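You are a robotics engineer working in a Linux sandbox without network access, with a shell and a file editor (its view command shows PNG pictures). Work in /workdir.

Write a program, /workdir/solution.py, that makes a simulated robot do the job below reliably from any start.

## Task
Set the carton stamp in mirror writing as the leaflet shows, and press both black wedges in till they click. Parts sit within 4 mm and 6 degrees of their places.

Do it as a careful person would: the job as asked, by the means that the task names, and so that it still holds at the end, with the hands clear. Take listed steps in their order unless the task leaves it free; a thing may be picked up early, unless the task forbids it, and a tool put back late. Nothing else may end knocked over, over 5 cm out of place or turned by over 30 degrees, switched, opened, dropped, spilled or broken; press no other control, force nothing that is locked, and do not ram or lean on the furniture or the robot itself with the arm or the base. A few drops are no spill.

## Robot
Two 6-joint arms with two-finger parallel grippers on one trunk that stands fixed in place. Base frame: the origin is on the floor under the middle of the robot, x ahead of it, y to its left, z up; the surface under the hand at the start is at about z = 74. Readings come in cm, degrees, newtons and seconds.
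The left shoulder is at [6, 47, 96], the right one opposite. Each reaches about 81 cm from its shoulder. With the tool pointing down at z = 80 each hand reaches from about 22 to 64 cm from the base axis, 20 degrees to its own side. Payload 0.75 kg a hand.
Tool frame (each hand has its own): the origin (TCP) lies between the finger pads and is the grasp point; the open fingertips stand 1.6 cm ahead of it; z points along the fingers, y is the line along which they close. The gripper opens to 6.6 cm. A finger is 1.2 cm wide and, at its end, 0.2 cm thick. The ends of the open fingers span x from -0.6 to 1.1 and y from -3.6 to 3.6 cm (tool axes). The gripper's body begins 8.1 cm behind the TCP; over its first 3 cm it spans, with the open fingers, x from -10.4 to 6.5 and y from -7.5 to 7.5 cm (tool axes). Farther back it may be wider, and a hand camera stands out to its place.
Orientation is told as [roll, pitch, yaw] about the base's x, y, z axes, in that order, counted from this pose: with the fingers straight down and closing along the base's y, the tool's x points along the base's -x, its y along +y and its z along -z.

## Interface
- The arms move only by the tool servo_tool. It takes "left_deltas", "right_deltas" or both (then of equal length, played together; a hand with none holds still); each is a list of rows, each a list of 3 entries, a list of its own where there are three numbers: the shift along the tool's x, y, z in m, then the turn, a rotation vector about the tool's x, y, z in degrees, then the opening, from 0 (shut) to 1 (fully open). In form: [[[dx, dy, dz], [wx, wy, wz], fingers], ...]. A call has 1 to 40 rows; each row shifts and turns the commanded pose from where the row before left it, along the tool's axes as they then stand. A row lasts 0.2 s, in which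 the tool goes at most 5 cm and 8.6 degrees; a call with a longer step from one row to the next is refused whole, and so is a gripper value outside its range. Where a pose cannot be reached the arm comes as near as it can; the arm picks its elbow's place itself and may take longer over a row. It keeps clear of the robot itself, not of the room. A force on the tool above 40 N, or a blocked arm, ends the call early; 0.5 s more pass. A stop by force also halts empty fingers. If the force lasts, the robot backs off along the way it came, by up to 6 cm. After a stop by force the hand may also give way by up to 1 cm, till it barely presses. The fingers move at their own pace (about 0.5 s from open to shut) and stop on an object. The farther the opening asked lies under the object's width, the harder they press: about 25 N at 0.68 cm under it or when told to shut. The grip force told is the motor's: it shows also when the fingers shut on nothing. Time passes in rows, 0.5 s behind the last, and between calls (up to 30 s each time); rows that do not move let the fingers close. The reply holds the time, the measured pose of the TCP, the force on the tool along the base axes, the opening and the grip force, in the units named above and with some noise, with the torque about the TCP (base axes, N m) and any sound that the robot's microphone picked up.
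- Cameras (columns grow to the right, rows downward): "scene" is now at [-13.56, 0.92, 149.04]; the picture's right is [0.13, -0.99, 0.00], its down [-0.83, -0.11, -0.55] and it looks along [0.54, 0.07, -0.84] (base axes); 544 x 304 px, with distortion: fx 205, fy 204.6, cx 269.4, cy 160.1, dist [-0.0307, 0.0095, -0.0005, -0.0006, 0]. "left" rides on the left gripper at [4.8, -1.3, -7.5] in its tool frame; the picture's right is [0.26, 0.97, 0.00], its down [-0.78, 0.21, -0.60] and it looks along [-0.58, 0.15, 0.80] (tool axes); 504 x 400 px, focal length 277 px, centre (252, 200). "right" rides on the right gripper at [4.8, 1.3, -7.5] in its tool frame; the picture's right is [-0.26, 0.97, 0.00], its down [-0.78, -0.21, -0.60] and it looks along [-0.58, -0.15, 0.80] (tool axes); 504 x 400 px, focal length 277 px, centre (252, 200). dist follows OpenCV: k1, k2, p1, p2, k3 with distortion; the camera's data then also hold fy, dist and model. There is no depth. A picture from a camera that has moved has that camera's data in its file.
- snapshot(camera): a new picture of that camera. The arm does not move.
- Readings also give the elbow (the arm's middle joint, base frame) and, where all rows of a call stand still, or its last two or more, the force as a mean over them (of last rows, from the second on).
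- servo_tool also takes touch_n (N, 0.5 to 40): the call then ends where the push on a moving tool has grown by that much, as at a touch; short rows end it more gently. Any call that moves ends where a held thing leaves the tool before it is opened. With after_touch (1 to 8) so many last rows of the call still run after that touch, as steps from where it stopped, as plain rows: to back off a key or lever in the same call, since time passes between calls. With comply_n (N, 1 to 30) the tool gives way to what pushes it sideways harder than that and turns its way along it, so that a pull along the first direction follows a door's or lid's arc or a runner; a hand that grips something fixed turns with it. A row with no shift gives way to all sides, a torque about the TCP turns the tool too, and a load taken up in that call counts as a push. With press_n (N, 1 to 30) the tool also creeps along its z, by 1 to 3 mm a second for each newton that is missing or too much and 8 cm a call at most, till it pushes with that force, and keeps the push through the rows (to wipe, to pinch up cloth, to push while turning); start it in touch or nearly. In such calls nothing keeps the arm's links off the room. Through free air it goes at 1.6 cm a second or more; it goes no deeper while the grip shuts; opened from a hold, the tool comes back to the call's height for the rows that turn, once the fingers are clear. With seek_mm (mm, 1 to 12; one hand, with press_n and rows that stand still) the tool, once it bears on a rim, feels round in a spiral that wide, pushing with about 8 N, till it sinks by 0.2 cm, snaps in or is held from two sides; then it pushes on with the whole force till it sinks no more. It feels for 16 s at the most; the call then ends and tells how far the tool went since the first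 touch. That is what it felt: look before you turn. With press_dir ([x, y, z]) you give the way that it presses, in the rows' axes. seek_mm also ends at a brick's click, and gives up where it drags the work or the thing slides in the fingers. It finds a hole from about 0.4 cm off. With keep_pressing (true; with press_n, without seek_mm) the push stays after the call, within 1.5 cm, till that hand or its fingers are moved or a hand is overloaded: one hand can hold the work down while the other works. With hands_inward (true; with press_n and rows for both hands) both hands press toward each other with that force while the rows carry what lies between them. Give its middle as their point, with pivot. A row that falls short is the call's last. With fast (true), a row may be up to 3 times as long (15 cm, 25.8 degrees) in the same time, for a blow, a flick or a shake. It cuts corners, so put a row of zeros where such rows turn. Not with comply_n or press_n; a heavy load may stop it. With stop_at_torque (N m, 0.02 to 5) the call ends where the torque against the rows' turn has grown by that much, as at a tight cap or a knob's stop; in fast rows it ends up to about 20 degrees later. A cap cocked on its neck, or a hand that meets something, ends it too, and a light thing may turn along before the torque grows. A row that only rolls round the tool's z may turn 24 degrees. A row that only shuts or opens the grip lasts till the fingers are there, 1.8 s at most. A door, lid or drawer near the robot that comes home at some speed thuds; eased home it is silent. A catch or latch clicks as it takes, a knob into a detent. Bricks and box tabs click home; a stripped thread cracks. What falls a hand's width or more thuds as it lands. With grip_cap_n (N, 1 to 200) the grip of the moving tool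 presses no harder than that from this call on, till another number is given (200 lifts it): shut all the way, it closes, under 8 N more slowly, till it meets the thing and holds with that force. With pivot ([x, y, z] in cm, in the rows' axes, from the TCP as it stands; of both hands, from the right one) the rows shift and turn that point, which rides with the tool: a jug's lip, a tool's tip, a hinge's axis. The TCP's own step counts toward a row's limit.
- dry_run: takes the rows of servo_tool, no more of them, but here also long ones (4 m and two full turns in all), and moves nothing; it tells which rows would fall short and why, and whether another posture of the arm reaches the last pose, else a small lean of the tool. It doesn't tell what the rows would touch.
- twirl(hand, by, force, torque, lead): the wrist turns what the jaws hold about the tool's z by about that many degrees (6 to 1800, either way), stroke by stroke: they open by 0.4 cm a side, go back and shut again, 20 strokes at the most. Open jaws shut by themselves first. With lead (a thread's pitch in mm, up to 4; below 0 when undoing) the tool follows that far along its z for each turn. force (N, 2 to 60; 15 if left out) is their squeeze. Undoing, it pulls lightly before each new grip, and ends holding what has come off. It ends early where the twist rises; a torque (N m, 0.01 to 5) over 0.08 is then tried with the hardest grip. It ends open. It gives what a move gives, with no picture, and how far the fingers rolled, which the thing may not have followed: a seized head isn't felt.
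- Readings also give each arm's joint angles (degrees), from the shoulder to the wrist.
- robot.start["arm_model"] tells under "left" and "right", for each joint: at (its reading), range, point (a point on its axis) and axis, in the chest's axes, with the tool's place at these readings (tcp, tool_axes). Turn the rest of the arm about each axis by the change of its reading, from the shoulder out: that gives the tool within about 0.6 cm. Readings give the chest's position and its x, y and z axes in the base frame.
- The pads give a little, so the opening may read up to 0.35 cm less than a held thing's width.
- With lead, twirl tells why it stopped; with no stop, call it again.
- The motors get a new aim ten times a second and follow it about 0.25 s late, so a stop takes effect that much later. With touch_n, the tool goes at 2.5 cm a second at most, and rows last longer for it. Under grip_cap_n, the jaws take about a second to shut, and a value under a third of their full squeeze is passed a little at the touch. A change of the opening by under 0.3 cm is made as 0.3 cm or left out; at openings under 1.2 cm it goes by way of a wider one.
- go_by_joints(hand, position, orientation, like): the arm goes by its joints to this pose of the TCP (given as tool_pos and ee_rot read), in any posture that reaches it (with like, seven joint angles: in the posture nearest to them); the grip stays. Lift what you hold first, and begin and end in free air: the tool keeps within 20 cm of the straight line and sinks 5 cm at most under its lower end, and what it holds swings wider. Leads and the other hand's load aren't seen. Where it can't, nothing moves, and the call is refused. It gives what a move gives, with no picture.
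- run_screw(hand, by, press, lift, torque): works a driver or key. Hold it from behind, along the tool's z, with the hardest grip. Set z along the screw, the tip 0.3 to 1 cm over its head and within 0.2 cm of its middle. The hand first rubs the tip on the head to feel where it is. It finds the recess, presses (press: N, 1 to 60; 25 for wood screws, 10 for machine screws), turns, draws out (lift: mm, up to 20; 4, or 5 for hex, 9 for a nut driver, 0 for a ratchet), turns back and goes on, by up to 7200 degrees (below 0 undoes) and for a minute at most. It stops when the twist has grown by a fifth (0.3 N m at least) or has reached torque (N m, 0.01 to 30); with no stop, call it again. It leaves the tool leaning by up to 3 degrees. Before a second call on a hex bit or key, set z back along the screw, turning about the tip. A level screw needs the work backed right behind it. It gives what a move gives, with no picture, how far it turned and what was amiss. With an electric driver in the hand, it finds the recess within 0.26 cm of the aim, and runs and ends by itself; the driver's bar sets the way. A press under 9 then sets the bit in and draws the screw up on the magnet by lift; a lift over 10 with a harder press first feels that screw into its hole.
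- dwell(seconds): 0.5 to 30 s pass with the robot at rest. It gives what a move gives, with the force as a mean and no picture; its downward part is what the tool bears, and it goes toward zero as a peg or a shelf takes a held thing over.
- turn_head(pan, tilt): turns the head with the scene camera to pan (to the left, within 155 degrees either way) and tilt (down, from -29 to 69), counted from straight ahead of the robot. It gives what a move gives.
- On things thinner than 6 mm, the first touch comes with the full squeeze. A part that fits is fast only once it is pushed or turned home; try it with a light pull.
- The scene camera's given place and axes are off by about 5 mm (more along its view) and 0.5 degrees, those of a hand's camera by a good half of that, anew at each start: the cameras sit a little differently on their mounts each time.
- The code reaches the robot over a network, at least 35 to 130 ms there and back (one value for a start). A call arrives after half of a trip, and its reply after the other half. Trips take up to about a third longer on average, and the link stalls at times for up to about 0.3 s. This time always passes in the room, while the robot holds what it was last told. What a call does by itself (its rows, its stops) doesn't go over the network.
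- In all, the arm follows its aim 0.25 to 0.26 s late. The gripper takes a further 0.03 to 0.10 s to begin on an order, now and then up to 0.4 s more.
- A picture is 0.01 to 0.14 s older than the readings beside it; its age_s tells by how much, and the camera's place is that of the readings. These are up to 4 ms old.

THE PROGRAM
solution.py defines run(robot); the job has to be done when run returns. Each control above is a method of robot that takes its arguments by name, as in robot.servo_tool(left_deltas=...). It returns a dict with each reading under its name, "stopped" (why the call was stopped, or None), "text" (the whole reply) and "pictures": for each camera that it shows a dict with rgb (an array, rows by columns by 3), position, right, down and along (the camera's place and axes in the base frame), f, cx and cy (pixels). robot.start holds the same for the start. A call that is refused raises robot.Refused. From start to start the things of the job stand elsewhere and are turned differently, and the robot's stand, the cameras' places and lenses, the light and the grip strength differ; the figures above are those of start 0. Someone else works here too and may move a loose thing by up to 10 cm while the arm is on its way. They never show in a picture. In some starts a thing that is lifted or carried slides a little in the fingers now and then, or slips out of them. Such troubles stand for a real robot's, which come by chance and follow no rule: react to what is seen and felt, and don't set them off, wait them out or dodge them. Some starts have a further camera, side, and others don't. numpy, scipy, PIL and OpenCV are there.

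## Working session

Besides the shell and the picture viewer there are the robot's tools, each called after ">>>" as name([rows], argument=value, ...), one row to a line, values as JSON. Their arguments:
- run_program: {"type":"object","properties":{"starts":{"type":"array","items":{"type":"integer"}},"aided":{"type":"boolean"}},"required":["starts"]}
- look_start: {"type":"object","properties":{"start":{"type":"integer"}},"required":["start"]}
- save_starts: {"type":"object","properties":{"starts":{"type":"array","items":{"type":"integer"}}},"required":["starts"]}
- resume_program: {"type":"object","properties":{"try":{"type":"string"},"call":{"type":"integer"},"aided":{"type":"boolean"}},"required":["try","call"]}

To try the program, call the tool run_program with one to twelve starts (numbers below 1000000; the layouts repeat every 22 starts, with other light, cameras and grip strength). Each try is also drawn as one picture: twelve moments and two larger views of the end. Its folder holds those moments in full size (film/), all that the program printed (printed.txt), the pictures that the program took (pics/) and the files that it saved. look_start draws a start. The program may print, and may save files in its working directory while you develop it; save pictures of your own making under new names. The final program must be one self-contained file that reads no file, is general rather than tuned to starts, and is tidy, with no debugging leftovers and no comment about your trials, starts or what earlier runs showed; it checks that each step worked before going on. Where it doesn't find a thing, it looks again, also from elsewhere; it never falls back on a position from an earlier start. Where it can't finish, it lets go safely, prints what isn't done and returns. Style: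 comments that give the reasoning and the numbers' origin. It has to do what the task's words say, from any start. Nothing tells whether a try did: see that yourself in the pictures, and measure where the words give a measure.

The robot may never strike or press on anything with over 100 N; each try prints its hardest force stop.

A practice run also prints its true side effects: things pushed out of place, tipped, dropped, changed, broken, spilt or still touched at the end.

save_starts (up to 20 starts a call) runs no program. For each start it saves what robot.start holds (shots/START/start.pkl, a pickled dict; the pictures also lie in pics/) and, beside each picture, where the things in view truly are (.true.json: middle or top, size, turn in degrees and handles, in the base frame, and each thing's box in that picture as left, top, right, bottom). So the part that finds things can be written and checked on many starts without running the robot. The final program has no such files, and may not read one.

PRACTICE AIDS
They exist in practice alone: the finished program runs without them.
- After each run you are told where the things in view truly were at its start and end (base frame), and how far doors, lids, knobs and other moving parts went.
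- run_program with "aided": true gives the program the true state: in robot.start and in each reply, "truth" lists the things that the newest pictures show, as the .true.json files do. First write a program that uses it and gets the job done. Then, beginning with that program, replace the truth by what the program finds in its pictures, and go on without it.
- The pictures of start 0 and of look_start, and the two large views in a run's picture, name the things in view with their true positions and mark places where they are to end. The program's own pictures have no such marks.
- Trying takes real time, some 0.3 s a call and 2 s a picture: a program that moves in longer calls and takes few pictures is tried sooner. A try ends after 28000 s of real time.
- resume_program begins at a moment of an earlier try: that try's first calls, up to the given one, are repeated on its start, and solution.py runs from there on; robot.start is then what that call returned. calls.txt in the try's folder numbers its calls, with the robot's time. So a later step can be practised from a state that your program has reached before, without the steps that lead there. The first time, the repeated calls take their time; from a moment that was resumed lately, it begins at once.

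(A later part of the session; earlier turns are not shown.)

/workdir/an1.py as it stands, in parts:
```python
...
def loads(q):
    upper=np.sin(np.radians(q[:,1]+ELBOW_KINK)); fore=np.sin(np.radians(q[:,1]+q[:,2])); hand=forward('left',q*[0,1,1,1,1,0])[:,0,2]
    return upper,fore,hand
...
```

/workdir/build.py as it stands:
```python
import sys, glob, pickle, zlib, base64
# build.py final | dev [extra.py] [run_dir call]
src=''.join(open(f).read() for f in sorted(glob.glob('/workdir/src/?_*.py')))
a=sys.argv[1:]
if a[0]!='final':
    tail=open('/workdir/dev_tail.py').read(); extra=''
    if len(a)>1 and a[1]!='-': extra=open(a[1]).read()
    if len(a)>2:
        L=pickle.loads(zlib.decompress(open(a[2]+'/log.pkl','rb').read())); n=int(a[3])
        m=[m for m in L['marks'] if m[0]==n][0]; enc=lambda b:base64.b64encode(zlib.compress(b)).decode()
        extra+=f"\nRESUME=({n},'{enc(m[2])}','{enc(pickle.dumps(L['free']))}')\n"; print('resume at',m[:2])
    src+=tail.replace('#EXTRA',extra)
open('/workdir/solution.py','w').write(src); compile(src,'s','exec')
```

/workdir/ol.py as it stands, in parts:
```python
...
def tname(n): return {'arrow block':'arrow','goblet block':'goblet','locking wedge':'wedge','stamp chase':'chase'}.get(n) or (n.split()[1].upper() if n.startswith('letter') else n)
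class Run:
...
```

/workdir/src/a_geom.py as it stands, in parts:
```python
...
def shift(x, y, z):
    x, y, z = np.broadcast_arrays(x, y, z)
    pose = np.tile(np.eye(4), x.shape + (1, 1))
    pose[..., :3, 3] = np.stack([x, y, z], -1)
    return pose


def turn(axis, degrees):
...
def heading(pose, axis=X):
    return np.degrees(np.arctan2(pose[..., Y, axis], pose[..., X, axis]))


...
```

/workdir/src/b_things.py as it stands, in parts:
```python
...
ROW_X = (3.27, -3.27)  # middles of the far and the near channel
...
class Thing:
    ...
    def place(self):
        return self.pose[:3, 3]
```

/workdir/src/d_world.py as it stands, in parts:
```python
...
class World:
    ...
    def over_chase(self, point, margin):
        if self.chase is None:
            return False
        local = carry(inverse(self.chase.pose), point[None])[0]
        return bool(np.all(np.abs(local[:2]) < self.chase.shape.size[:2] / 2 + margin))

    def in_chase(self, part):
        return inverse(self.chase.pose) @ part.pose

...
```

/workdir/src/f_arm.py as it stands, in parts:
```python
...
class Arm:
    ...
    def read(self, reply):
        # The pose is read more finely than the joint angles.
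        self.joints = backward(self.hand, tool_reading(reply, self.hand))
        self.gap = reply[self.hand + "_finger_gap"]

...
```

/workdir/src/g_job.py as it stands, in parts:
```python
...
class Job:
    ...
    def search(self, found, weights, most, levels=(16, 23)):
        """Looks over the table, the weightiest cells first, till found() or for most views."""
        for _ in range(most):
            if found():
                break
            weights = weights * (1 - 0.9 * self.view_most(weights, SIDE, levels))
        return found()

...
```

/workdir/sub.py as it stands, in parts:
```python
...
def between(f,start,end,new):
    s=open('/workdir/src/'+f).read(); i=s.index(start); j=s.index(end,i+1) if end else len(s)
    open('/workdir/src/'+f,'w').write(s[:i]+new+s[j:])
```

```bash
cd /workdir; python build.py dev
```

```text
(no output)
```

>>> run_program(starts=[1,8,9,10,15,17], aided=true)

```text
start 1: the program ran to its end; ended at 1194 s after 642 calls; force stops 0; side effects: none; picture: runs/014_start1/film.png
truly, at the start (base frame, cm): letter f block middle [61.4, 22.1, 75.2], turned 79.0 degrees; letter r block middle [65.4, 43.7, 75.2], turned -83.0 degrees; letter a block middle [52.5, -24.5, 75.2], turned -12.0 degrees; letter g block middle [30.6, 13.7, 75.2], turned 125.0 degrees; letter i block middle [68.6, 11.4, 75.2], turned 167.0 degrees; letter l block middle [40.3, 9.7, 75.2], turned 27.0 degrees; letter e block middle [63.9, -21.1, 75.2], turned -180.0 degrees; arrow block middle [64.5, -7.8, 75.2], turned 176.0 degrees; letter l block middle [38.6, 33.9, 75.2], turned 66.0 degrees; letter a block middle [41.2, 2.2, 75.2], turned 89.0 degrees; letter s block middle [48.1, 26.8, 75.2], turned -86.0 degrees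; letter s block middle [39.0, -15.7, 75.2], turned -104.0 degrees; goblet block middle [71.1, -20.5, 75.2], turned -109.0 degrees; locking wedge middle [48.8, -16.7, 75.1], turned 157.0 degrees; locking wedge middle [53.5, -31.4, 75.1], turned 61.0 degrees; stamp chase middle [54.0, 5.0, 75.2], turned -90.0 degrees
truly, at the end (base frame, cm): letter f block middle [57.3, -3.8, 76.6], turned -90.0 degrees; letter r block middle [57.3, -1.2, 76.6], turned -90.0 degrees; letter a block middle [50.7, 3.6, 76.6], turned -90.0 degrees; letter g block middle [57.3, 4.9, 76.6], turned -90.0 degrees; letter i block middle [57.3, 7.1, 76.6], turned -90.0 degrees; letter l block middle [50.7, 0.9, 76.6], turned -90.0 degrees; letter e block middle [57.3, 11.3, 76.6], turned -90.0 degrees; arrow block middle [50.7, -4.1, 76.6], turned -90.0 degrees; letter g block middle [50.7, -1.7, 76.6], turned -90.0 degrees; letter l block middle [57.3, 8.9, 76.6], turned -90.0 degrees; letter a block middle [57.3, 1.8, 76.6], turned -90.0 degrees; letter s block middle [50.7, 6.6, 76.6], turned 90.0 degrees; letter s block middle [50.7, 9.3, 76.6], turned 90.0 degrees; goblet block middle [50.7, 11.6, 76.6], turned -90.0 degrees; locking wedge middle [57.3, 13.9, 77.0], turned 91.0 degrees; locking wedge middle [50.7, 13.9, 77.0], turned 89.0 degrees
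calls 642 looks 168 t 1193.6 cpu 90 MB 270

start 8: the program ran to its end; ended at 822 s after 484 calls; force stops 6, the hardest at 40 N; side effects: none; picture: runs/014_start8/film.png
truly, at the start (base frame, cm): letter f block middle [50.4, 23.7, 75.2], turned -170.0 degrees; letter r block middle [36.7, 11.6, 75.2], turned -103.0 degrees; letter a block middle [26.5, -26.6, 75.2], turned -77.0 degrees; letter g block middle [54.3, -15.5, 75.2], turned 97.0 degrees; letter i block middle [40.2, 27.4, 75.2], turned -100.0 degrees; letter l block middle [28.5, 26.7, 75.2], turned 167.0 degrees; letter e block middle [61.4, -15.1, 75.2], turned 109.0 degrees; arrow block middle [66.0, 17.6, 75.2], turned -87.0 degrees; letter g block middle [57.0, 35.8, 75.2], turned 147.0 degrees; letter l block middle [50.0, 32.2, 75.2], turned 122.0 degrees; letter a block middle [37.8, -2.6, 75.2], turned -159.0 degrees; letter s block middle [67.3, 8.6, 75.2], turned -165.0 degrees; letter s block middle [50.0, -22.6, 75.2], turned -21.0 degrees; goblet block middle [49.4, -38.9, 75.2], turned -135.0 degrees; locking wedge middle [67.2, -6.9, 75.1], turned 161.0 degrees; locking wedge middle [60.1, -35.7, 75.1], turned 24.0 degrees
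truly, at the end (base frame, cm): letter f block middle [57.3, -3.8, 76.6], turned -90.0 degrees; letter r block middle [57.3, -1.2, 76.6], turned -90.0 degrees; letter a block middle [26.5, -26.6, 75.2], turned -77.0 degrees; letter g block middle [54.3, -15.5, 75.2], turned 97.0 degrees; letter i block middle [57.3, 7.1, 76.6], turned 90.0 degrees; letter l block middle [28.5, 26.7, 75.2], turned 167.0 degrees; letter e block middle [57.3, 11.3, 76.6], turned -90.0 degrees; arrow block middle [66.0, 17.6, 75.2], turned -87.0 degrees; letter g block middle [57.3, 4.9, 76.6], turned -90.0 degrees; letter l block middle [57.3, 8.9, 76.6], turned -90.0 degrees; letter a block middle [57.3, 1.8, 76.6], turned -90.0 degrees; letter s block middle [67.3, 8.6, 75.2], turned -165.0 degrees; letter s block middle [50.0, -22.6, 75.2], turned -21.0 degrees; goblet block middle [49.4, -38.9, 75.2], turned -135.0 degrees; locking wedge middle [67.2, -6.9, 75.1], turned 161.0 degrees; locking wedge middle [56.4, 13.8, 77.6], turned 91.0 degrees
Not done: the 'wedge' would not come home
calls 484 looks 71 t 822.4 cpu 35 MB 270

start 9: the program ran to its end; ended at 1101 s after 529 calls; force stops 0; side effects: none; picture: runs/014_start9/film.png
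truly, at the start (base frame, cm): letter f block middle [45.7, 24.1, 75.2], turned -130.0 degrees; letter r block middle [52.7, 28.1, 75.2], turned 138.0 degrees; letter a block middle [69.2, -15.4, 75.2], turned -160.0 degrees; letter g block middle [63.3, -22.0, 75.2], turned 36.0 degrees; letter i block middle [43.2, 12.9, 75.2], turned 90.0 degrees; letter l block middle [34.2, -0.5, 75.2], turned 157.0 degrees; letter e block middle [55.9, -35.7, 75.2], turned 122.0 degrees; arrow block middle [39.8, 2.1, 75.2], turned -2.0 degrees; letter g block middle [52.1, 14.5, 75.2], turned 14.0 degrees; letter l block middle [57.6, 21.9, 75.2], turned 90.0 degrees; letter a block middle [37.5, -28.8, 75.2], turned -39.0 degrees; letter s block middle [68.2, -8.3, 75.2], turned -165.0 degrees; letter s block middle [55.6, -27.4, 75.2], turned 85.0 degrees; goblet block middle [37.3, -6.9, 75.2], turned 160.0 degrees; locking wedge middle [46.2, -51.6, 75.1], turned 76.0 degrees; locking wedge middle [33.2, -14.2, 75.1], turned 16.0 degrees
truly, at the end (base frame, cm): letter f block middle [57.3, -13.8, 76.6], turned -90.0 degrees; letter r block middle [57.3, -11.2, 76.6], turned -90.0 degrees; letter a block middle [50.7, -6.4, 76.6], turned -90.0 degrees; letter g block middle [50.7, -11.7, 76.6], turned -90.0 degrees; letter i block middle [57.3, -2.9, 76.6], turned 90.0 degrees; letter l block middle [57.3, -1.1, 76.6], turned -90.0 degrees; letter e block middle [57.3, 1.3, 76.6], turned -90.0 degrees; arrow block middle [50.7, -14.1, 76.7], turned -90.0 degrees; letter g block middle [57.3, -5.1, 76.6], turned -90.0 degrees; letter l block middle [50.7, -9.1, 76.6], turned -90.0 degrees; letter a block middle [57.3, -8.2, 76.6], turned -90.0 degrees; letter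 s block middle [50.7, -3.4, 76.6], turned 90.0 degrees; letter s block middle [50.7, -0.7, 76.6], turned -90.0 degrees; goblet block middle [50.7, 1.6, 76.6], turned -90.0 degrees; locking wedge middle [57.3, 3.9, 77.0], turned -90.0 degrees; locking wedge middle [33.2, -14.2, 75.1], turned 16.0 degrees
Not done: the 'wedge' would not come home
calls 529 looks 139 t 1101.2 cpu 92 MB 270

start 10: the program ran to its end; ended at 732 s after 355 calls; force stops 0; side effects: none; picture: runs/014_start10/film.png
truly, at the start (base frame, cm): letter f block middle [46.3, 26.8, 75.2], turned -149.0 degrees; letter r block middle [44.3, 12.3, 75.2], turned 63.0 degrees; letter a block middle [42.7, -21.3, 75.2], turned 7.0 degrees; letter g block middle [58.7, -32.1, 75.2], turned 163.0 degrees; letter i block middle [41.4, -9.6, 75.2], turned 154.0 degrees; letter l block middle [65.6, -12.9, 75.2], turned -115.0 degrees; letter e block middle [63.8, -22.2, 75.2], turned 104.0 degrees; arrow block middle [37.7, 16.4, 75.2], turned -167.0 degrees; letter g block middle [65.9, 11.7, 75.2], turned -133.0 degrees; letter l block middle [51.9, 30.4, 75.2], turned 2.0 degrees; letter a block middle [74.5, -23.6, 75.2], turned 36.0 degrees; letter s block middle [38.1, 34.5, 75.2], turned 133.0 degrees; letter s block middle [35.9, -29.5, 75.2], turned -106.0 degrees; goblet block middle [26.7, -27.6, 75.2], turned -127.0 degrees; locking wedge middle [55.0, -21.6, 75.1], turned -126.0 degrees; locking wedge middle [43.7, -27.9, 75.1], turned 113.0 degrees
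truly, at the end (base frame, cm): letter f block middle [57.3, -13.8, 76.6], turned -90.0 degrees; letter r block middle [57.3, -11.2, 76.6], turned -90.0 degrees; letter a block middle [57.3, -8.2, 76.6], turned -90.0 degrees; letter g block middle [50.7, -8.7, 76.6], turned -90.0 degrees; letter i block middle [57.3, -2.9, 76.6], turned 90.0 degrees; letter l block middle [50.7, -6.1, 76.6], turned -90.0 degrees; letter e block middle [57.3, 1.3, 76.6], turned -89.0 degrees; arrow block middle [50.7, -11.1, 76.6], turned -90.0 degrees; letter g block middle [57.3, -5.1, 76.6], turned -90.0 degrees; letter l block middle [57.3, -1.1, 76.6], turned -90.0 degrees; letter a block middle [74.5, -23.6, 75.2], turned 36.0 degrees; letter s block middle [38.1, 34.5, 75.2], turned 133.0 degrees; letter s block middle [35.9, -29.5, 75.2], turned -106.0 degrees; goblet block middle [26.7, -27.6, 75.2], turned -127.0 degrees; locking wedge middle [55.0, -21.6, 75.1], turned -126.0 degrees; locking wedge middle [57.3, 3.9, 77.0], turned 90.0 degrees
Not done: no grip was found for the 'A'
calls 355 looks 81 t 731.7 cpu 66 MB 446

start 15: the program ran to its end; ended at 1557 s after 900 calls; force stops 0; side effects: none; picture: runs/014_start15/film.png
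truly, at the start (base frame, cm): letter f block middle [54.1, 27.7, 75.2], turned 30.0 degrees; letter r block middle [38.7, 9.9, 75.2], turned 179.0 degrees; letter a block middle [64.0, -38.4, 75.2], turned -162.0 degrees; letter g block middle [42.0, -29.8, 75.2], turned 0.0 degrees; letter i block middle [67.1, 7.5, 75.2], turned 72.0 degrees; letter l block middle [40.9, 1.8, 75.2], turned -1.0 degrees; letter e block middle [32.8, -38.4, 75.2], turned -80.0 degrees; arrow block middle [46.0, 12.1, 75.2], turned 80.0 degrees; letter g block middle [38.6, -16.8, 75.2], turned -120.0 degrees; letter l block middle [53.7, 18.3, 75.2], turned 93.0 degrees; letter a block middle [51.1, -45.4, 75.2], turned -45.0 degrees; letter s block middle [68.4, -10.5, 75.2], turned -135.0 degrees; letter s block middle [44.2, -23.5, 75.2], turned -78.0 degrees; goblet block middle [67.8, -17.9, 75.2], turned -36.0 degrees; locking wedge middle [59.8, -24.6, 75.1], turned -50.0 degrees; locking wedge middle [32.1, -2.7, 75.1], turned 83.0 degrees
truly, at the end (base frame, cm): letter f block middle [57.3, -13.8, 76.6], turned -90.0 degrees; letter r block middle [57.3, -11.2, 76.6], turned -90.0 degrees; letter a block middle [50.7, -6.4, 76.6], turned -90.0 degrees; letter g block middle [50.7, -11.7, 76.6], turned -90.0 degrees; letter i block middle [57.3, -2.9, 76.6], turned 90.0 degrees; letter l block middle [57.3, -1.1, 76.6], turned -90.0 degrees; letter e block middle [57.3, 1.3, 76.6], turned -90.0 degrees; arrow block middle [50.7, -14.1, 76.6], turned -90.0 degrees; letter g block middle [57.3, -5.1, 76.6], turned -90.0 degrees; letter l block middle [50.7, -9.1, 76.6], turned -90.0 degrees; letter a block middle [57.3, -8.2, 76.6], turned -90.0 degrees; letter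 s block middle [50.7, -0.7, 76.6], turned 90.0 degrees; letter s block middle [50.7, -3.4, 76.6], turned -90.0 degrees; goblet block middle [50.7, 1.6, 76.6], turned -90.0 degrees; locking wedge middle [50.7, 3.9, 77.0], turned -89.0 degrees; locking wedge middle [57.3, 3.9, 77.0], turned 89.0 degrees
calls 900 looks 206 t 1556.5 cpu 80 MB 270

start 17: the program ran to its end; ended at 200 s after 98 calls; force stops 0; side effects: none; picture: runs/014_start17/film.png
truly, at the start (base frame, cm): letter f block middle [54.9, 27.7, 75.2], turned 180.0 degrees; letter r block middle [44.2, 13.0, 75.2], turned -149.0 degrees; letter a block middle [24.5, -29.3, 75.2], turned -17.0 degrees; letter g block middle [41.9, -19.9, 75.2], turned 127.0 degrees; letter i block middle [36.4, 14.8, 75.2], turned -34.0 degrees; letter l block middle [56.9, 11.7, 75.2], turned -13.0 degrees; letter e block middle [51.9, -22.0, 75.2], turned 169.0 degrees; arrow block middle [56.8, 42.8, 75.2], turned 70.0 degrees; letter g block middle [60.9, 23.2, 75.2], turned 164.0 degrees; letter l block middle [38.7, -3.2, 75.2], turned 21.0 degrees; letter a block middle [75.5, -24.5, 75.2], turned -178.0 degrees; letter s block middle [47.1, 23.2, 75.2], turned -69.0 degrees; letter s block middle [62.6, -31.9, 75.2], turned 15.0 degrees; goblet block middle [53.2, -29.1, 75.2], turned -168.0 degrees; locking wedge middle [42.4, -34.5, 75.1], turned 72.0 degrees; locking wedge middle [41.0, 5.9, 75.1], turned -71.0 degrees
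truly, at the end (base frame, cm): letter f block middle [57.3, -4.7, 76.6], turned -92.0 degrees; letter r block middle [57.3, 2.5, 76.6], turned -90.0 degrees; letter a block middle [24.5, -29.3, 75.2], turned -17.0 degrees; letter g block middle [41.9, -19.9, 75.2], turned 127.0 degrees; letter i block middle [36.4, 14.8, 75.2], turned -34.0 degrees; letter l block middle [56.9, 11.7, 75.2], turned -13.0 degrees; letter e block middle [51.9, -22.0, 75.2], turned 169.0 degrees; arrow block middle [56.8, 42.8, 75.2], turned 70.0 degrees; letter g block middle [60.9, 23.2, 75.2], turned 164.0 degrees; letter l block middle [38.7, -3.2, 75.2], turned 21.0 degrees; letter a block middle [75.5, -24.5, 75.2], turned -178.0 degrees; letter s block middle [47.1, 23.2, 75.2], turned -69.0 degrees; letter s block middle [62.6, -31.9, 75.2], turned 15.0 degrees; goblet block middle [53.2, -29.1, 75.2], turned -168.0 degrees; locking wedge middle [42.4, -34.5, 75.1], turned 72.0 degrees; locking wedge middle [41.0, 5.9, 75.1], turned -71.0 degrees
  r = _umath_linalg.det(a, signature=signature)
rue)]
                              ~~~~~~~~~~~~~~~~~~~~^^^^^^^^^^^^^^
  File "scipy/spatial/transform/_rotation.pyx", line 1159, in scipy.spatial.transform._rotation.Rotation.from_matrix
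    u, s, vh = gufunc(a, signature=signature)
               ~~~~~~^^^^^^^^^^^^^^^^^^^^^^^^
    raise LinAlgError("SVD did not converge")
numpy.linalg.LinAlgError: SVD did not converge

calls 98 looks 28 t 199.9 cpu 17 MB 270
```

```bash
cd /workdir; cat > lg.py <<'E'
# lg.py rundir [from to]: anomalies, or a condensed stretch
import sys,glob,re
d=glob.glob(f'/workdir/runs/{sys.argv[1]}')[0]; L=open(d+'/log.txt').read().split('\n')
def clean(l):
    l=re.sub(r'\[lead [^\]]*\]','',l) if len(sys.argv)<5 else l
    l=re.sub(r'\w+\*\[ ?-?0\.[0-3]? +-?0\.[0-4]? +-?0\.[0-3]? ?\]','',l); return re.sub(r' +',' ',l).strip()[:190]
if len(sys.argv)>2:
    for l in L:
        if l[:4].strip().isdigit() and int(sys.argv[2])<=int(l[:4])<=int(sys.argv[3]): print(clean(l))
else:
    last='';out=[];prev=None;rep=0
    for l in L:
        c=clean(l); w=c.split(' ')
        if len(w)<2: continue
        if w[1] in('PICK','LOAD','SET_DOWN','BLOCK_HOME','WEDGE_HOME','INSPECT','SURVEY'):
            ctx=' '.join(w[:3]) if w[1]!='PICK' else ' '.join(w[:6]); 
            if w[1]=='PICK': last=w[2]
            if w[1]=='PICK' and ('sk0' not in c): out.append(c)
            continue
        if w[1] in('grip','RECOVER','trim') or (w[1]=='look' and not re.search(r'\| .*\[',c)): continue
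        if w[1]=='look': c=w[0]+' look '+c.split('|')[1]
        out.append(f'{c} <{ctx} {last}>')
    print('\n'.join(out))
E
for s in 1 15; do echo == $s; python lg.py 014_start$s; done
```

```text
== 1
3 look  chase[0.4 0.8 0. ] <0 SURVEY >
6 look  chase[1.1 0.8 0. ] arrow[1.8 0.1 0.1] F[0.4 1.3 0.1] <0 SURVEY >
12 look  chase[0.5 0.2 0. ] <0 SURVEY >
202 UPSET the part does not go into the channel <171 LOAD 0 I>
204 PUT_ASIDE <171 LOAD 0 I>
246 FORGET E [ 64.23 -20.86 75.25] <243 PICK E [ 64.2 -20.9 E>
246 pick -> False <243 PICK E [ 64.2 -20.9 E>
256 look  E*[-0.6 0.1 0.1] <254 SET_DOWN E>
303 FORGET wedge [34. 5. 76.] <300 PICK wedge [34. 5. 76.] wedge>
303 look  wedge[ 5.4 1.1 -0.9] <300 PICK wedge [34. 5. 76.] wedge>
303 pick -> False <300 PICK wedge [34. 5. 76.] wedge>
305 FORGET wedge [39.59 6.37 75.1 ] <303 INSPECT wedge wedge>
305 inspect -> False <303 INSPECT wedge wedge>
309 FORGET wedge [34.37 5.59 76. ] <307 PICK wedge [34.4 5.6 76. wedge>
309 look  wedge[ 5.5 0.8 -0.9] <307 PICK wedge [34.4 5.6 76. wedge>
309 pick -> False <307 PICK wedge [34.4 5.6 76. wedge>
311 FORGET wedge [39.74 6.06 75.1 ] <309 INSPECT wedge wedge>
311 inspect -> False <309 INSPECT wedge wedge>
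317 FORGET wedge [34.53 5.61 76. ] <315 PICK wedge [34.5 5.6 76. wedge>
317 look  wedge[ 5.9 0.9 -0.9] <315 PICK wedge [34.5 5.6 76. wedge>
317 pick -> False <315 PICK wedge [34.5 5.6 76. wedge>
319 FORGET wedge [40.12 6.21 75.1 ] <317 INSPECT wedge wedge>
319 look  wedge[ 1.3 0.2 -0. ] <317 INSPECT wedge wedge>
319 inspect -> False <317 INSPECT wedge wedge>
323 REREAD L E [40.61 10.04 75.27] <321 PICK wedge [34.4 5.6 76. wedge>
323 FORGET wedge [34.38 5.64 76. ] <321 PICK wedge [34.4 5.6 76. wedge>
323 look  E[-16.8 -1.2 -1.3] wedge[ 5.6 0.9 -0.9] <321 PICK wedge [34.4 5.6 76. wedge>
323 pick -> False <321 PICK wedge [34.4 5.6 76. wedge>
325 REREAD E L [40.48 9.91 75.27] <323 INSPECT wedge wedge>
325 FORGET wedge [39.77 6.24 75.1 ] <323 INSPECT wedge wedge>
325 inspect -> False <323 INSPECT wedge wedge>
327 FORGET wedge [34.97 5.57 75.6 ] <325 INSPECT wedge wedge>
327 inspect -> False <325 INSPECT wedge wedge>
335 REREAD L E [40.63 10.11 75.27] <333 PICK wedge [34.4 5.6 76. wedge>
335 FORGET wedge [34.36 5.61 76. ] <333 PICK wedge [34.4 5.6 76. wedge>
335 look  E[-16.7 -1.2 -1.3] wedge[ 5.9 0.7 -0.9] <333 PICK wedge [34.4 5.6 76. wedge>
335 pick -> False <333 PICK wedge [34.4 5.6 76. wedge>
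337 FORGET wedge [40.06 5.96 75.1 ] <335 INSPECT wedge wedge>
337 inspect -> False <335 INSPECT wedge wedge>
339 REREAD E L [40.47 9.91 75.27] <337 INSPECT wedge wedge>
339 FORGET wedge [34.96 5.55 75.6 ] <337 INSPECT wedge wedge>
339 inspect -> False <337 INSPECT wedge wedge>
370 TEXT heard: snap <364 WEDGE_HOME 0 wedge>
372 PICK arrow [64.7 -7.4 75.2] right w4.0 sk13 cost 6.9 q[ 37. 69. 39. -20. 41. -129.] goal [40. 0. 75.2]
403 UPSET the part does not go into the channel <389 LOAD 1 arrow>
405 PUT_ASIDE <389 LOAD 1 arrow>
434 pick -> False <432 PICK G [23.9 12.7 75.2] G>
485 look  A*[-0.2 0. 0.4] <483 SET_DOWN A>
567 PICK goblet [ 71.4 -20.4 75.2] right w2.0 sk10 cost 4.2 q[ 27. 68. 42. -33. 40. -115.] goal [36. 10. 75.2]
639 TEXT heard: snap <631 WEDGE_HOME 1 wedge>
== 15
3 look  S[-1.3 -2. 0. ] G[-1.7 -0.9 0. ] L[-0.9 -0.9 0. ] arrow[-0.5 -1. 0. ] L[-0.2 -1.4 0.1] 1.6s <0 SURVEY >
6 FORGET arrow [45.49 11.05 75.25] <0 SURVEY >
6 look  chase[-0.3 -0.4 0. ] goblet[-0.6 -0.9 0. ] 1.8s <0 SURVEY >
8 look  chase[-0.3 -0.4 0. ] A[-0.9 -0.7 0.1] <0 SURVEY >
20 look  F*[ 0.5 0.1 -0. ] <18 SET_DOWN F>
30 look  F*[ 0.1 -0.6 -0. ] <28 LOAD 0 F>
37 look  F*[ 0.1 -0.6 -0. ] <28 LOAD 0 F>
40 look  F*[ 0.1 -0.7 -0. ] <28 LOAD 0 F>
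43 look  F*[ 0.1 -0.6 -0.1] <28 LOAD 0 F>
46 look  F*[ 0.1 -0.6 -0. ] <28 LOAD 0 F>
50 look  F*[ 0.1 -0.7 -0. ] <28 LOAD 0 F>
53 look  F*[ 0.1 -0.7 -0. ] <28 LOAD 0 F>
59 look  F*[ 0.1 -0.7 -0. ] <28 LOAD 0 F>
62 look  F*[ 0.2 -0.6 -0. ] <28 LOAD 0 F>
65 look  F*[ 0.1 -0.7 -0.1] <28 LOAD 0 F>
66 UPSET the part does not go into the channel <28 LOAD 0 F>
68 PUT_ASIDE <28 LOAD 0 F>
80 look  F*[ 0.1 -0.6 -0.1] <78 LOAD 0 F>
83 look  F*[ 0.1 -0.6 -0. ] <78 LOAD 0 F>
86 look  F*[ 0.1 -0.6 -0. ] <78 LOAD 0 F>
89 look  F*[ 0.1 -0.6 -0.1] <78 LOAD 0 F>
92 look  F*[ 0.1 -0.6 -0.1] <78 LOAD 0 F>
95 look  F*[ 0.1 -0.6 -0.1] <78 LOAD 0 F>
98 look  F*[ 0.1 -0.6 -0. ] <78 LOAD 0 F>
101 look  F*[ 0.1 -0.6 -0. ] <78 LOAD 0 F>
104 look  F*[ 0.1 -0.6 -0.1] <78 LOAD 0 F>
107 look  F*[ 0.1 -0.6 -0.1] <78 LOAD 0 F>
108 UPSET the part does not go into the channel <78 LOAD 0 F>
110 PUT_ASIDE <78 LOAD 0 F>
125 look  F*[ 0.1 -0.6 -0. ] <123 LOAD 0 F>
129 look  F*[ 0.1 -0.6 -0.1] <123 LOAD 0 F>
132 look  F*[ 0.1 -0.7 -0. ] <123 LOAD 0 F>
136 look  F*[ 0.1 -0.6 -0.1] <123 LOAD 0 F>
139 look  F*[ 0.1 -0.6 0. ] <123 LOAD 0 F>
143 look  F*[ 0.1 -0.6 -0.1] <123 LOAD 0 F>
146 look  F*[ 0.2 -0.6 -0.1] <123 LOAD 0 F>
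150 look  F*[ 0.1 -0.6 -0.1] <123 LOAD 0 F>
153 look  F*[ 0.1 -0.6 0. ] <123 LOAD 0 F>
156 look  F*[ 0.1 -0.6 -0. ] <123 LOAD 0 F>
157 UPSET the part does not go into the channel <123 LOAD 0 F>
159 PUT_ASIDE <123 LOAD 0 F>
171 look  F*[ 0.1 -0.6 -0. ] <169 LOAD 0 F>
176 look  F*[ 0.2 -0.7 -0. ] <169 LOAD 0 F>
179 look  F*[ 0.1 -0.7 -0. ] <169 LOAD 0 F>
182 look  F*[ 0.1 -0.6 -0. ] <169 LOAD 0 F>
185 look  F*[ 0.1 -0.6 0. ] <169 LOAD 0 F>
192 look  F*[ 0.2 -0.7 -0. ] <169 LOAD 0 F>
198 look  A[-0.6 -1.1 0. ] <194 BLOCK_HOME 0 F>
206 look  R*[ 0.2 -0.6 -0.1] <204 LOAD 0 R>
211 look  R*[ 0.1 -0.7 -0.1] <204 LOAD 0 R>
214 look  R*[ 0.1 -0.6 -0. ] <204 LOAD 0 R>
217 look  R*[ 0.2 -0.6 -0.1] <204 LOAD 0 R>
223 look  A[-0.6 -1.2 0. ] <219 BLOCK_HOME 0 R>
233 look  chase[-0. -0.6 0. ] <230 SET_DOWN A>
239 look  chase[-0. -0.5 0. ] <236 PICK A [36. 10. 75.2] A>
244 look  chase[-0. -0.5 0. ] A*[ 0.1 -0.6 -0.1] <242 LOAD 0 A>
247 look  chase[-0. -0.5 0. ] A*[ 0.1 -0.6 -0. ] <242 LOAD 0 A>
250 look  A*[ 0.1 -0.6 -0. ] <242 LOAD 0 A>
253 look  chase[-0. -0.5 0. ] A*[ 0.1 -0.6 -0.1] <242 LOAD 0 A>
256 look  chase[-0. -0.5 0. ] A*[ 0.1 -0.6 0. ] <242 LOAD 0 A>
260 look  chase[-0. -0.5 0. ] A*[ 0.1 -0.6 -0.1] <242 LOAD 0 A>
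266 look  chase[-0. -0.5 0. ] A[-0.6 -1. 0. ] <262 BLOCK_HOME 0 A>
269 look  chase[-0. -0.5 0. ] <266 PICK G [ 38. -17. G>
274 look  chase[-0. -0.5 0. ] <272 SET_DOWN G>
280 look  chase[-0. -0.5 0. ] <277 PICK G [36. 10. 75.2] G>
285 look  chase[-0. -0.5 0. ] G*[ 0.1 -0.6 -0.1] <283 LOAD 0 G>
291 look  chase[ 0. -0.5 0. ] G*[ 0.1 -0.6 -0.1] <283 LOAD 0 G>
294 look  chase[ 0. -0.5 0. ] G*[ 0.1 -0.6 -0. ] <283 LOAD 0 G>
300 look  chase[-0. -0.5 0. ] G*[ 0.1 -0.6 -0. ] <283 LOAD 0 G>
303 look  chase[-0. -0.5 0. ] G*[ 0.1 -0.6 -0. ] <283 LOAD 0 G>
306 look  chase[ 0. -0.5 0. ] G*[ 0.1 -0.6 -0.1] <283 LOAD 0 G>
309 look  chase[ 0. -0.5 0. ] G*[ 0.1 -0.6 -0. ] <283 LOAD 0 G>
314 look  chase[ 0. -0.5 0. ] G*[ 0.1 -0.6 -0. ] <283 LOAD 0 G>
317 look  chase[ 0. -0.5 0. ] G*[ 0.1 -0.6 -0. ] <283 LOAD 0 G>
320 look  chase[ 0. -0.5 0. ] G*[ 0.2 -0.5 -0.1] <283 LOAD 0 G>
321 UPSET the part does not go into the channel <283 LOAD 0 G>
323 PUT_ASIDE <283 LOAD 0 G>
325 look  chase[ 0. -0.5 0. ] <323 SET_DOWN G>
330 look  chase[ 0. -0.5 0. ] <328 PICK G [36. 10. 75.2] G>
337 look  chase[ 0. -0.5 0. ] G*[ 0.1 -0.5 -0.1] <335 LOAD 0 G>
342 look  chase[ 0. -0.5 0. ] G*[ 0.2 -0.6 -0.1] <335 LOAD 0 G>
348 look  chase[ 0. -0.5 0. ] A[-0.5 -0.9 0. ] <344 BLOCK_HOME 0 G>
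369 look  I*[ 0.1 -0.6 0. ] <367 LOAD 0 I>
374 look  I*[ 0.1 -0.6 0. ] <367 LOAD 0 I>
377 look  I*[ 0.1 -0.6 -0.1] <367 LOAD 0 I>
381 look  I*[ 0.2 -0.5 -0.1] <367 LOAD 0 I>
384 look  I*[ 0.1 -0.6 -0. ] <367 LOAD 0 I>
389 look  I*[ 0.2 -0.6 -0.1] <367 LOAD 0 I>
395 look  A[-0.5 -0.9 0. ] <391 BLOCK_HOME 0 I>
397 look  chase[-0. -0.5 0. ] <395 PICK L [41. 1.2 75.3] L>
402 look  chase[-0. -0.5 0. ] <400 SET_DOWN L>
407 look  chase[-0. -0.5 0. ] <405 PICK L [36. 10. 75.2] L>
412 look  L*[ 0. -0.6 0. ] <410 LOAD 0 L>
417 look  L*[ 0.1 -0.6 -0. ] <410 LOAD 0 L>
420 look  L*[ 0.1 -0.6 0.1] <410 LOAD 0 L>
425 look  L*[ 0.1 -0.6 -0. ] <410 LOAD 0 L>
428 look  L*[ 0.1 -0.6 0. ] <410 LOAD 0 L>
432 look  L*[ 0.1 -0.6 -0. ] <410 LOAD 0 L>
435 look  L*[ 0.1 -0.6 0. ] <410 LOAD 0 L>
440 look  L*[ 0.1 -0.5 -0. ] <410 LOAD 0 L>
443 look  L*[ 0. -0.6 0. ] <410 LOAD 0 L>
448 look  L*[ 0.1 -0.6 -0. ] <410 LOAD 0 L>
449 UPSET the part does not go into the channel <410 LOAD 0 L>
451 PUT_ASIDE <410 LOAD 0 L>
453 look  chase[-0. -0.5 0. ] <451 SET_DOWN L>
458 look  chase[-0. -0.5 0. ] <456 PICK L [36. 10. 75.2] L>
464 look  L*[ 0.1 -0.5 -0. ] <462 LOAD 0 L>
468 look  L*[ 0.1 -0.6 0. ] <462 LOAD 0 L>
471 look  L*[ 0.1 -0.6 0. ] <462 LOAD 0 L>
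476 look  L*[ 0.1 -0.6 -0.1] <462 LOAD 0 L>
482 look  A[-0.5 -1.1 0. ] <478 BLOCK_HOME 0 L>
496 look  chase[ 0. -0.5 0. ] <493 PICK E [36. 10. 75.2] E>
502 look  E*[ 0.1 -0.6 -0.1] <500 LOAD 0 E>
506 look  E*[ 0.1 -0.6 -0.1] <500 LOAD 0 E>
512 look  A[-0.5 -1. 0. ] <508 BLOCK_HOME 0 E>
528 look  chase[-0. -0.5 0. ] <525 PICK wedge [36. 10. 75.6] wedge>
533 look  wedge*[ 0.1 -0.5 -0.1] <531 LOAD 0 wedge>
537 look  wedge*[ 0.1 -0.5 -0.1] <531 LOAD 0 wedge>
541 look  chase[-0. -0.5 0. ] <539 WEDGE_HOME 0 wedge>
546 TEXT heard: snap <539 WEDGE_HOME 0 wedge>
550 look  chase[-0. -0.6 0. ] <548 PICK arrow [46.1 11.6 75.3] arrow>
559 look  arrow*[ 0. -0.5 0. ] <557 LOAD 1 arrow>
566 look  arrow*[ 0.1 -0.5 0.1] <557 LOAD 1 arrow>
572 look  A[-0.3 -1.3 0. ] <568 BLOCK_HOME 1 arrow>
586 look  chase[-0. -0.6 0. ] <583 PICK G [36. 10. 75.2] G>
591 look  G*[ 0. -0.5 -0. ] <589 LOAD 1 G>
595 look  G*[ 0. -0.6 -0. ] <589 LOAD 1 G>
598 look  G*[ 0. -0.5 -0.1] <589 LOAD 1 G>
602 look  G*[ 0.1 -0.6 -0. ] <589 LOAD 1 G>
608 look  A[-0.3 -1.3 0. ] <604 BLOCK_HOME 1 G>
610 look  chase[-0. -0.6 0. ] <608 PICK L [54. 17.8 75.3] L>
615 look  chase[-0. -0.6 0. ] <613 SET_DOWN L>
620 look  chase[-0. -0.6 0. ] <618 PICK L [36. 10. 75.2] L>
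626 look  L*[ 0. -0.5 -0. ] <624 LOAD 1 L>
629 look  L*[ 0.1 -0.5 0. ] <624 LOAD 1 L>
632 look  L*[ 0.1 -0.5 -0. ] <624 LOAD 1 L>
635 look  L*[ 0.1 -0.5 0. ] <624 LOAD 1 L>
638 look  L*[ 0.1 -0.5 0. ] <624 LOAD 1 L>
643 look  L*[ 0. -0.5 0. ] <624 LOAD 1 L>
646 look  L*[ 0. -0.5 -0. ] <624 LOAD 1 L>
650 look  L*[ 0.1 -0.5 0. ] <624 LOAD 1 L>
653 look  L*[ 0. -0.6 0. ] <624 LOAD 1 L>
656 look  L*[ 0.1 -0.5 0. ] <624 LOAD 1 L>
657 UPSET the part does not go into the channel <624 LOAD 1 L>
659 PUT_ASIDE <624 LOAD 1 L>
661 look  chase[-0. -0.6 0. ] <659 SET_DOWN L>
666 look  chase[-0. -0.6 0. ] <664 PICK L [36. 10. 75.2] L>
672 look  L*[ 0. -0.5 -0.1] <670 LOAD 1 L>
677 look  L*[ 0.1 -0.6 -0. ] <670 LOAD 1 L>
680 look  L*[ 0. -0.5 0. ] <670 LOAD 1 L>
684 look  L*[ 0.1 -0.6 -0. ] <670 LOAD 1 L>
690 look  A[-0.3 -1.4 0. ] <686 BLOCK_HOME 1 L>
705 FORGET A [36. 10. 75.25] <702 PICK A [36. 10. 75.2] A>
705 look  chase[-0. -0.6 0. ] <702 PICK A [36. 10. 75.2] A>
705 pick -> False <702 PICK A [36. 10. 75.2] A>
709 look  chase[-0. -0.6 0. ] <707 PICK A [40.9 17. 75.2] A>
714 look  A*[ 0. -0.5 -0.1] <712 LOAD 1 A>
720 look  A*[ 0.1 -0.5 -0. ] <712 LOAD 1 A>
741 look  chase[-0. -0.6 0. ] <738 PICK S [36. 10. 75.2] S>
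747 look  S*[ 0.1 -0.5 0. ] <745 LOAD 1 S>
752 look  S*[ 0.1 -0.5 -0.1] <745 LOAD 1 S>
755 look  S*[ 0.1 -0.6 -0.1] <745 LOAD 1 S>
758 look  S*[ 0.1 -0.5 0. ] <745 LOAD 1 S>
761 look  S*[ 0. -0.5 -0. ] <745 LOAD 1 S>
768 look  S*[ 0.1 -0.5 -0. ] <745 LOAD 1 S>
771 look  S*[ 0. -0.5 -0.1] <745 LOAD 1 S>
774 look  S*[ 0.1 -0.6 -0. ] <745 LOAD 1 S>
777 look  S*[ 0. -0.5 -0.1] <745 LOAD 1 S>
781 look  S*[ 0.1 -0.5 0. ] <745 LOAD 1 S>
787 PICK S [ 68.3 -11.2 75.2] right w4.0 sk3 cost 5.0 q[ 28. 68. 43. 22. 29. -35.] goal [37. 6. 75.2]
801 look  chase[-0. -0.6 0. ] <798 PICK S [37. 6. 75.2] S>
806 look  S*[ 0. -0.5 -0. ] <804 LOAD 1 S>
809 look  S*[ 0.1 -0.5 -0. ] <804 LOAD 1 S>
830 look  chase[-0. -0.6 0. ] <827 PICK goblet [36. 10. 75.2] goblet>
835 look  goblet*[ 0.1 -0.5 -0. ] <833 LOAD 1 goblet>
838 look  goblet*[ 0. -0.5 -0.1] <833 LOAD 1 goblet>
841 look  goblet*[ 0. -0.5 -0.1] <833 LOAD 1 goblet>
844 look  goblet*[ 0. -0.5 -0.1] <833 LOAD 1 goblet>
847 look  goblet*[ 0.1 -0.5 -0.1] <833 LOAD 1 goblet>
850 look  goblet*[ 0.1 -0.5 0. ] <833 LOAD 1 goblet>
853 look  goblet*[ 0.1 -0.5 -0. ] <833 LOAD 1 goblet>
856 look  goblet*[ 0. -0.5 -0.1] <833 LOAD 1 goblet>
865 look  wedge[-0.5 -1. 0. ] <862 PICK wedge [ 59.5 -25.4 wedge>
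876 look  chase[-0. -0.5 0. ] <873 PICK wedge [33. 13. 76.] wedge>
883 look  wedge*[ 0.1 -0.5 -0.2] <881 LOAD 1 wedge>
888 look  wedge*[ 0.2 -0.5 -0.2] <881 LOAD 1 wedge>
897 TEXT heard: snap <890 WEDGE_HOME 1 wedge>
```

```bash
cd /workdir; for s in 17 10; do echo == $s; python lg.py 014_start$s | tail -32; done
```

```text
== 17
87 UPSET out of reach <86 BLOCK_HOME 0 R>
89 UPSET out of reach <88 BLOCK_HOME 0 R>
90 UPSET out of reach <90 BLOCK_HOME 0 R>
92 UPSET out of reach <91 BLOCK_HOME 0 R>
93 UPSET out of reach <93 BLOCK_HOME 0 R>
95 UPSET out of reach <94 BLOCK_HOME 0 R>
97 UPSET out of reach <96 BLOCK_HOME 0 R>
98 Traceback (most recent call last): <98 BLOCK_HOME 0 R>
File "solution.py", line 1977, in run <98 BLOCK_HOME 0 R>
File "solution.py", line 1962, in dev_main <98 BLOCK_HOME 0 R>
try: job.do() <98 BLOCK_HOME 0 R>
File "solution.py", line 1868, in do <98 BLOCK_HOME 0 R>
File "solution.py", line 1920, in g <98 BLOCK_HOME 0 R>
r = f(self, *a, **k) <98 BLOCK_HOME 0 R>
File "solution.py", line 1828, in advance <98 BLOCK_HOME 0 R>
return self.wedge_home(row) if last.kind == "wedge" else self.block_home(row) <98 BLOCK_HOME 0 R>
File "solution.py", line 1920, in g <98 BLOCK_HOME 0 R>
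r = f(self, *a, **k) <98 BLOCK_HOME 0 R>
File "solution.py", line 1767, in block_home <98 BLOCK_HOME 0 R>
self.push(row, goal - 0.1) <98 BLOCK_HOME 0 R>
File "solution.py", line 1753, in push <98 BLOCK_HOME 0 R>
arm.glide([raised(tools[0], 2.2), tools[0]], pace=2) <98 BLOCK_HOME 0 R>
File "solution.py", line 1395, in glide <98 BLOCK_HOME 0 R>
poses = np.array([a @ nudge(share * between(a, b)) for a, b in zip(corners, corners[1:]) <98 BLOCK_HOME 0 R>
File "solution.py", line 55, in between <98 BLOCK_HOME 0 R>
return np.r_[step[:3, 3], Rotation.from_matrix(step[:3, :3]).as_rotvec(degrees=True)] <98 BLOCK_HOME 0 R>
File "scipy/spatial/transform/_rotation.pyx", line 1159, in scipy.spatial.transform._rotation.Rotation.from_matrix <98 BLOCK_HOME 0 R>
u, s, vh = gufunc(a, signature=signature) <98 BLOCK_HOME 0 R>
raise LinAlgError("SVD did not converge") <98 BLOCK_HOME 0 R>
numpy.linalg.LinAlgError: SVD did not converge <98 BLOCK_HOME 0 R>
== 10
108 look  wedge[ 0.4 -3.5 0. ] <104 BLOCK_HOME 0 G>
127 look  I*[ 0.5 -0.2 -0.1] <125 LOAD 0 I>
134 look  I*[ 0.6 -0.1 -0.1] <125 LOAD 0 I>
149 look  L*[ 0.6 -0.1 -0. ] <147 LOAD 0 L>
152 look  L*[ 0.6 -0.2 -0. ] <147 LOAD 0 L>
161 FORGET wedge [ 55.36 -25.05 75.1 ] <158 PICK E [ 64.5 -22.4 E>
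177 look  E*[ 0.6 -0.1 -0.1] <175 LOAD 0 E>
182 look  E*[ 0.6 -0.2 -0.1] <175 LOAD 0 E>
215 look  wedge*[ 0.6 -0.2 -0.2] <213 LOAD 0 wedge>
219 look  wedge*[ 0.6 -0.1 -0.1] <213 LOAD 0 wedge>
228 TEXT heard: snap <221 WEDGE_HOME 0 wedge>
237 look  arrow*[ 0.6 -0.1 -0. ] <235 LOAD 1 arrow>
241 look  arrow*[ 0.5 -0.2 -0. ] <235 LOAD 1 arrow>
244 look  arrow*[ 0.6 -0.2 -0.1] <235 LOAD 1 arrow>
247 look  arrow*[ 0.6 -0.2 0. ] <235 LOAD 1 arrow>
250 look  arrow*[ 0.5 -0.1 -0. ] <235 LOAD 1 arrow>
256 look  arrow*[ 0.5 -0.2 0. ] <235 LOAD 1 arrow>
259 look  arrow*[ 0.6 -0.1 -0.1] <235 LOAD 1 arrow>
262 look  arrow*[ 0.5 -0.2 -0. ] <235 LOAD 1 arrow>
265 look  arrow*[ 0.6 -0.2 -0. ] <235 LOAD 1 arrow>
269 look  arrow*[ 0.6 -0.2 -0. ] <235 LOAD 1 arrow>
270 UPSET the part does not go into the channel <235 LOAD 1 arrow>
272 PUT_ASIDE <235 LOAD 1 arrow>
274 look  arrow*[ 0.4 -0.1 0.1] <272 SET_DOWN arrow>
284 look  arrow*[ 0.6 -0.2 0. ] <282 LOAD 1 arrow>
289 look  arrow*[ 0.6 -0.2 0.1] <282 LOAD 1 arrow>
314 look  G*[ 0.6 -0.2 -0. ] <312 LOAD 1 G>
320 look  G*[ 0.6 -0.2 -0.1] <312 LOAD 1 G>
326 PICK L [ 66.1 -13.2 75.2] right w2.2 sk30 cost 6.0 q[ 35. 64. 48. -26. 39. -134.] goal [36. 10. 75.2]
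345 look  L*[ 0.5 -0.2 -0. ] <343 LOAD 1 L>
348 look  L*[ 0.6 -0.2 -0. ] <343 LOAD 1 L>
355 STUCK no grip was found for the 'A' <350 BLOCK_HOME 1 L>
```

```bash
cd /workdir; cat > ld.py <<'E'
# ld.py run [from to]: held part over the chase: truth v estimate
exec(open('/workdir/ol.py').read())
R=Run(sys.argv[1]); lo,hi=map(int,sys.argv[2:4])
for n,l in R.looks.items():
    if not lo<=n<=hi: continue
    a=pickle.loads(l['after']); W=a.world; p=W.held
    if p is None or not W.over_chase(p.place,0): continue
    T=[x for x in l['truth'] if tname(x['name'])==p.kind]; x=min(T,key=lambda x:np.linalg.norm(x['centre']-p.place)); c=np.array(x['centre'])
    cy=5*round(W.chase.place[1]/5); loc=W.in_chase(p); rx=ROW_X[int(loc[0,3]<0)]
    e=between(shift(*loc[:3,3])@turn(Z,-90+180*(loc[0,1]<0)),loc)
    b=pickle.loads(l['before'])
    print(n,p.kind,'true',c-[54+rx,cy,75.2],x['yaw'],x['tilt'],'est',loc[:3,3]-[rx,0,0],e[3:].round(1),'head %.1f'%heading(W.chase.pose),'dih',between(b.in_hand,a.in_hand).round(1)[[0,2,4]])
E
python ld.py 014_start15 28 66;  python ld.py 014_start1/ 171 202 2>/dev/null || python ld.py runs/014_start1 171 202
```

```text
30 F true [-0.57  7.    4.  ] -90.0 7 est [-0.59  6.99  3.97] [-0.2 -6.5  0.4] head -1.1 dih [-0.  -0.   0.2]
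37 F true [0.23 7.   2.4 ] -88.0 5 est [0.16 7.03 2.37] [ 0.3 -6.4  1.1] head -1.1 dih [-0.   0.   0.1]
40 F true [0.13 7.8  4.4 ] -89.0 5 est [0.13 7.76 4.36] [-0.  -6.2  0.3] head -1.1 dih [-0.   0.   0.2]
43 F true [0.23 7.5  2.5 ] -90.0 6 est [0.22 7.54 2.44] [ 0.5 -6.4  0.1] head -1.1 dih [0.  0.  0.2]
46 F true [0.13 7.9  4.3 ] -90.0 2 est [0.14 7.9  4.26] [ 0.1 -3.1  0.2] head -1.1 dih [ 0.  -0.   0.1]
50 F true [0.23 7.5  2.4 ] -90.0 3 est [0.24 7.49 2.36] [ 0.8 -3.4 -0.3] head -1.1 dih [ 0. -0.  0.]
53 F true [0.03 7.9  4.3 ] -90.0 3 est [0.03 7.85 4.26] [-0.  -3.  -0.2] head -1.0 dih [ 0.  -0.   0.1]
59 F true [0.23 7.5  2.3 ] -90.0 3 est [0.18 7.49 2.29] [ 0.7 -3.6 -0.5] head -1.1 dih [-0.  0. -0.]
62 F true [0.13 7.9  4.3 ] -90.0 3 est [0.16 7.93 4.25] [ 0.  -3.3  0.2] head -1.1 dih [ 0.  -0.   0.1]
65 F true [0.23 7.6  2.4 ] -89.0 3 est [0.24 7.59 2.32] [ 0.6 -3.4  0.4] head -1.1 dih [-0.   0.   0.1]
173 I true [0.13 6.5  4.1 ] -90.0 0 est [0.14 6.51 4.05] [ 2.1 -0.5  0.5] head 0.1 dih [-0.   0.1 -0.3]
176 I true [0.03 6.4  2.1 ] -89.0 3 est [0.   6.32 2.11] [-0.6 -0.1  0.6] head 0.1 dih [ 0.   0.  -0.1]
179 I true [0.03 6.5  3.9 ] -89.0 3 est [0.   6.42 3.95] [-0.3  0.2  0.6] head 0.1 dih [ 0.   0.  -0.2]
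182 I true [0.13 6.1  2.2 ] -90.0 4 est [0.08 6.06 2.19] [-0.9  0.1  0.1] head 0.1 dih [ 0.   0.  -0.2]
185 I true [0.13 6.5  3.7 ] -90.0 2 est [0.13 6.45 3.67] [-0.5  0.1 -0.1] head 0.1 dih [-0.  -0.3  0. ]
188 I true [0.13 6.5  2.2 ] -90.0 2 est [0.08 6.42 2.17] [-0.6  0.   0.1] head 0.1 dih [ 0.   0.  -0.1]
191 I true [0.13 6.6  3.9 ] -90.0 2 est [0.07 6.52 3.93] [-0.4 -0.4  0. ] head 0.1 dih [-0.   0.  -0.1]
194 I true [0.03 6.2  2.1 ] -90.0 3 est [0.06 6.12 2.13] [-1.2  0.   0.1] head 0.1 dih [ 0.  -0.  -0.1]
197 I true [0.03 6.6  4.  ] -90.0 3 est [0.02 6.52 4.  ] [-0.6 -0.3  0.1] head 0.1 dih [ 0.   0.  -0.1]
201 I true [0.13 6.4  2.2 ] -90.0 3 est [0.12 6.36 2.27] [-0.9  0.1  0.4] head 0.1 dih [ 0.   0.  -0.1]
```

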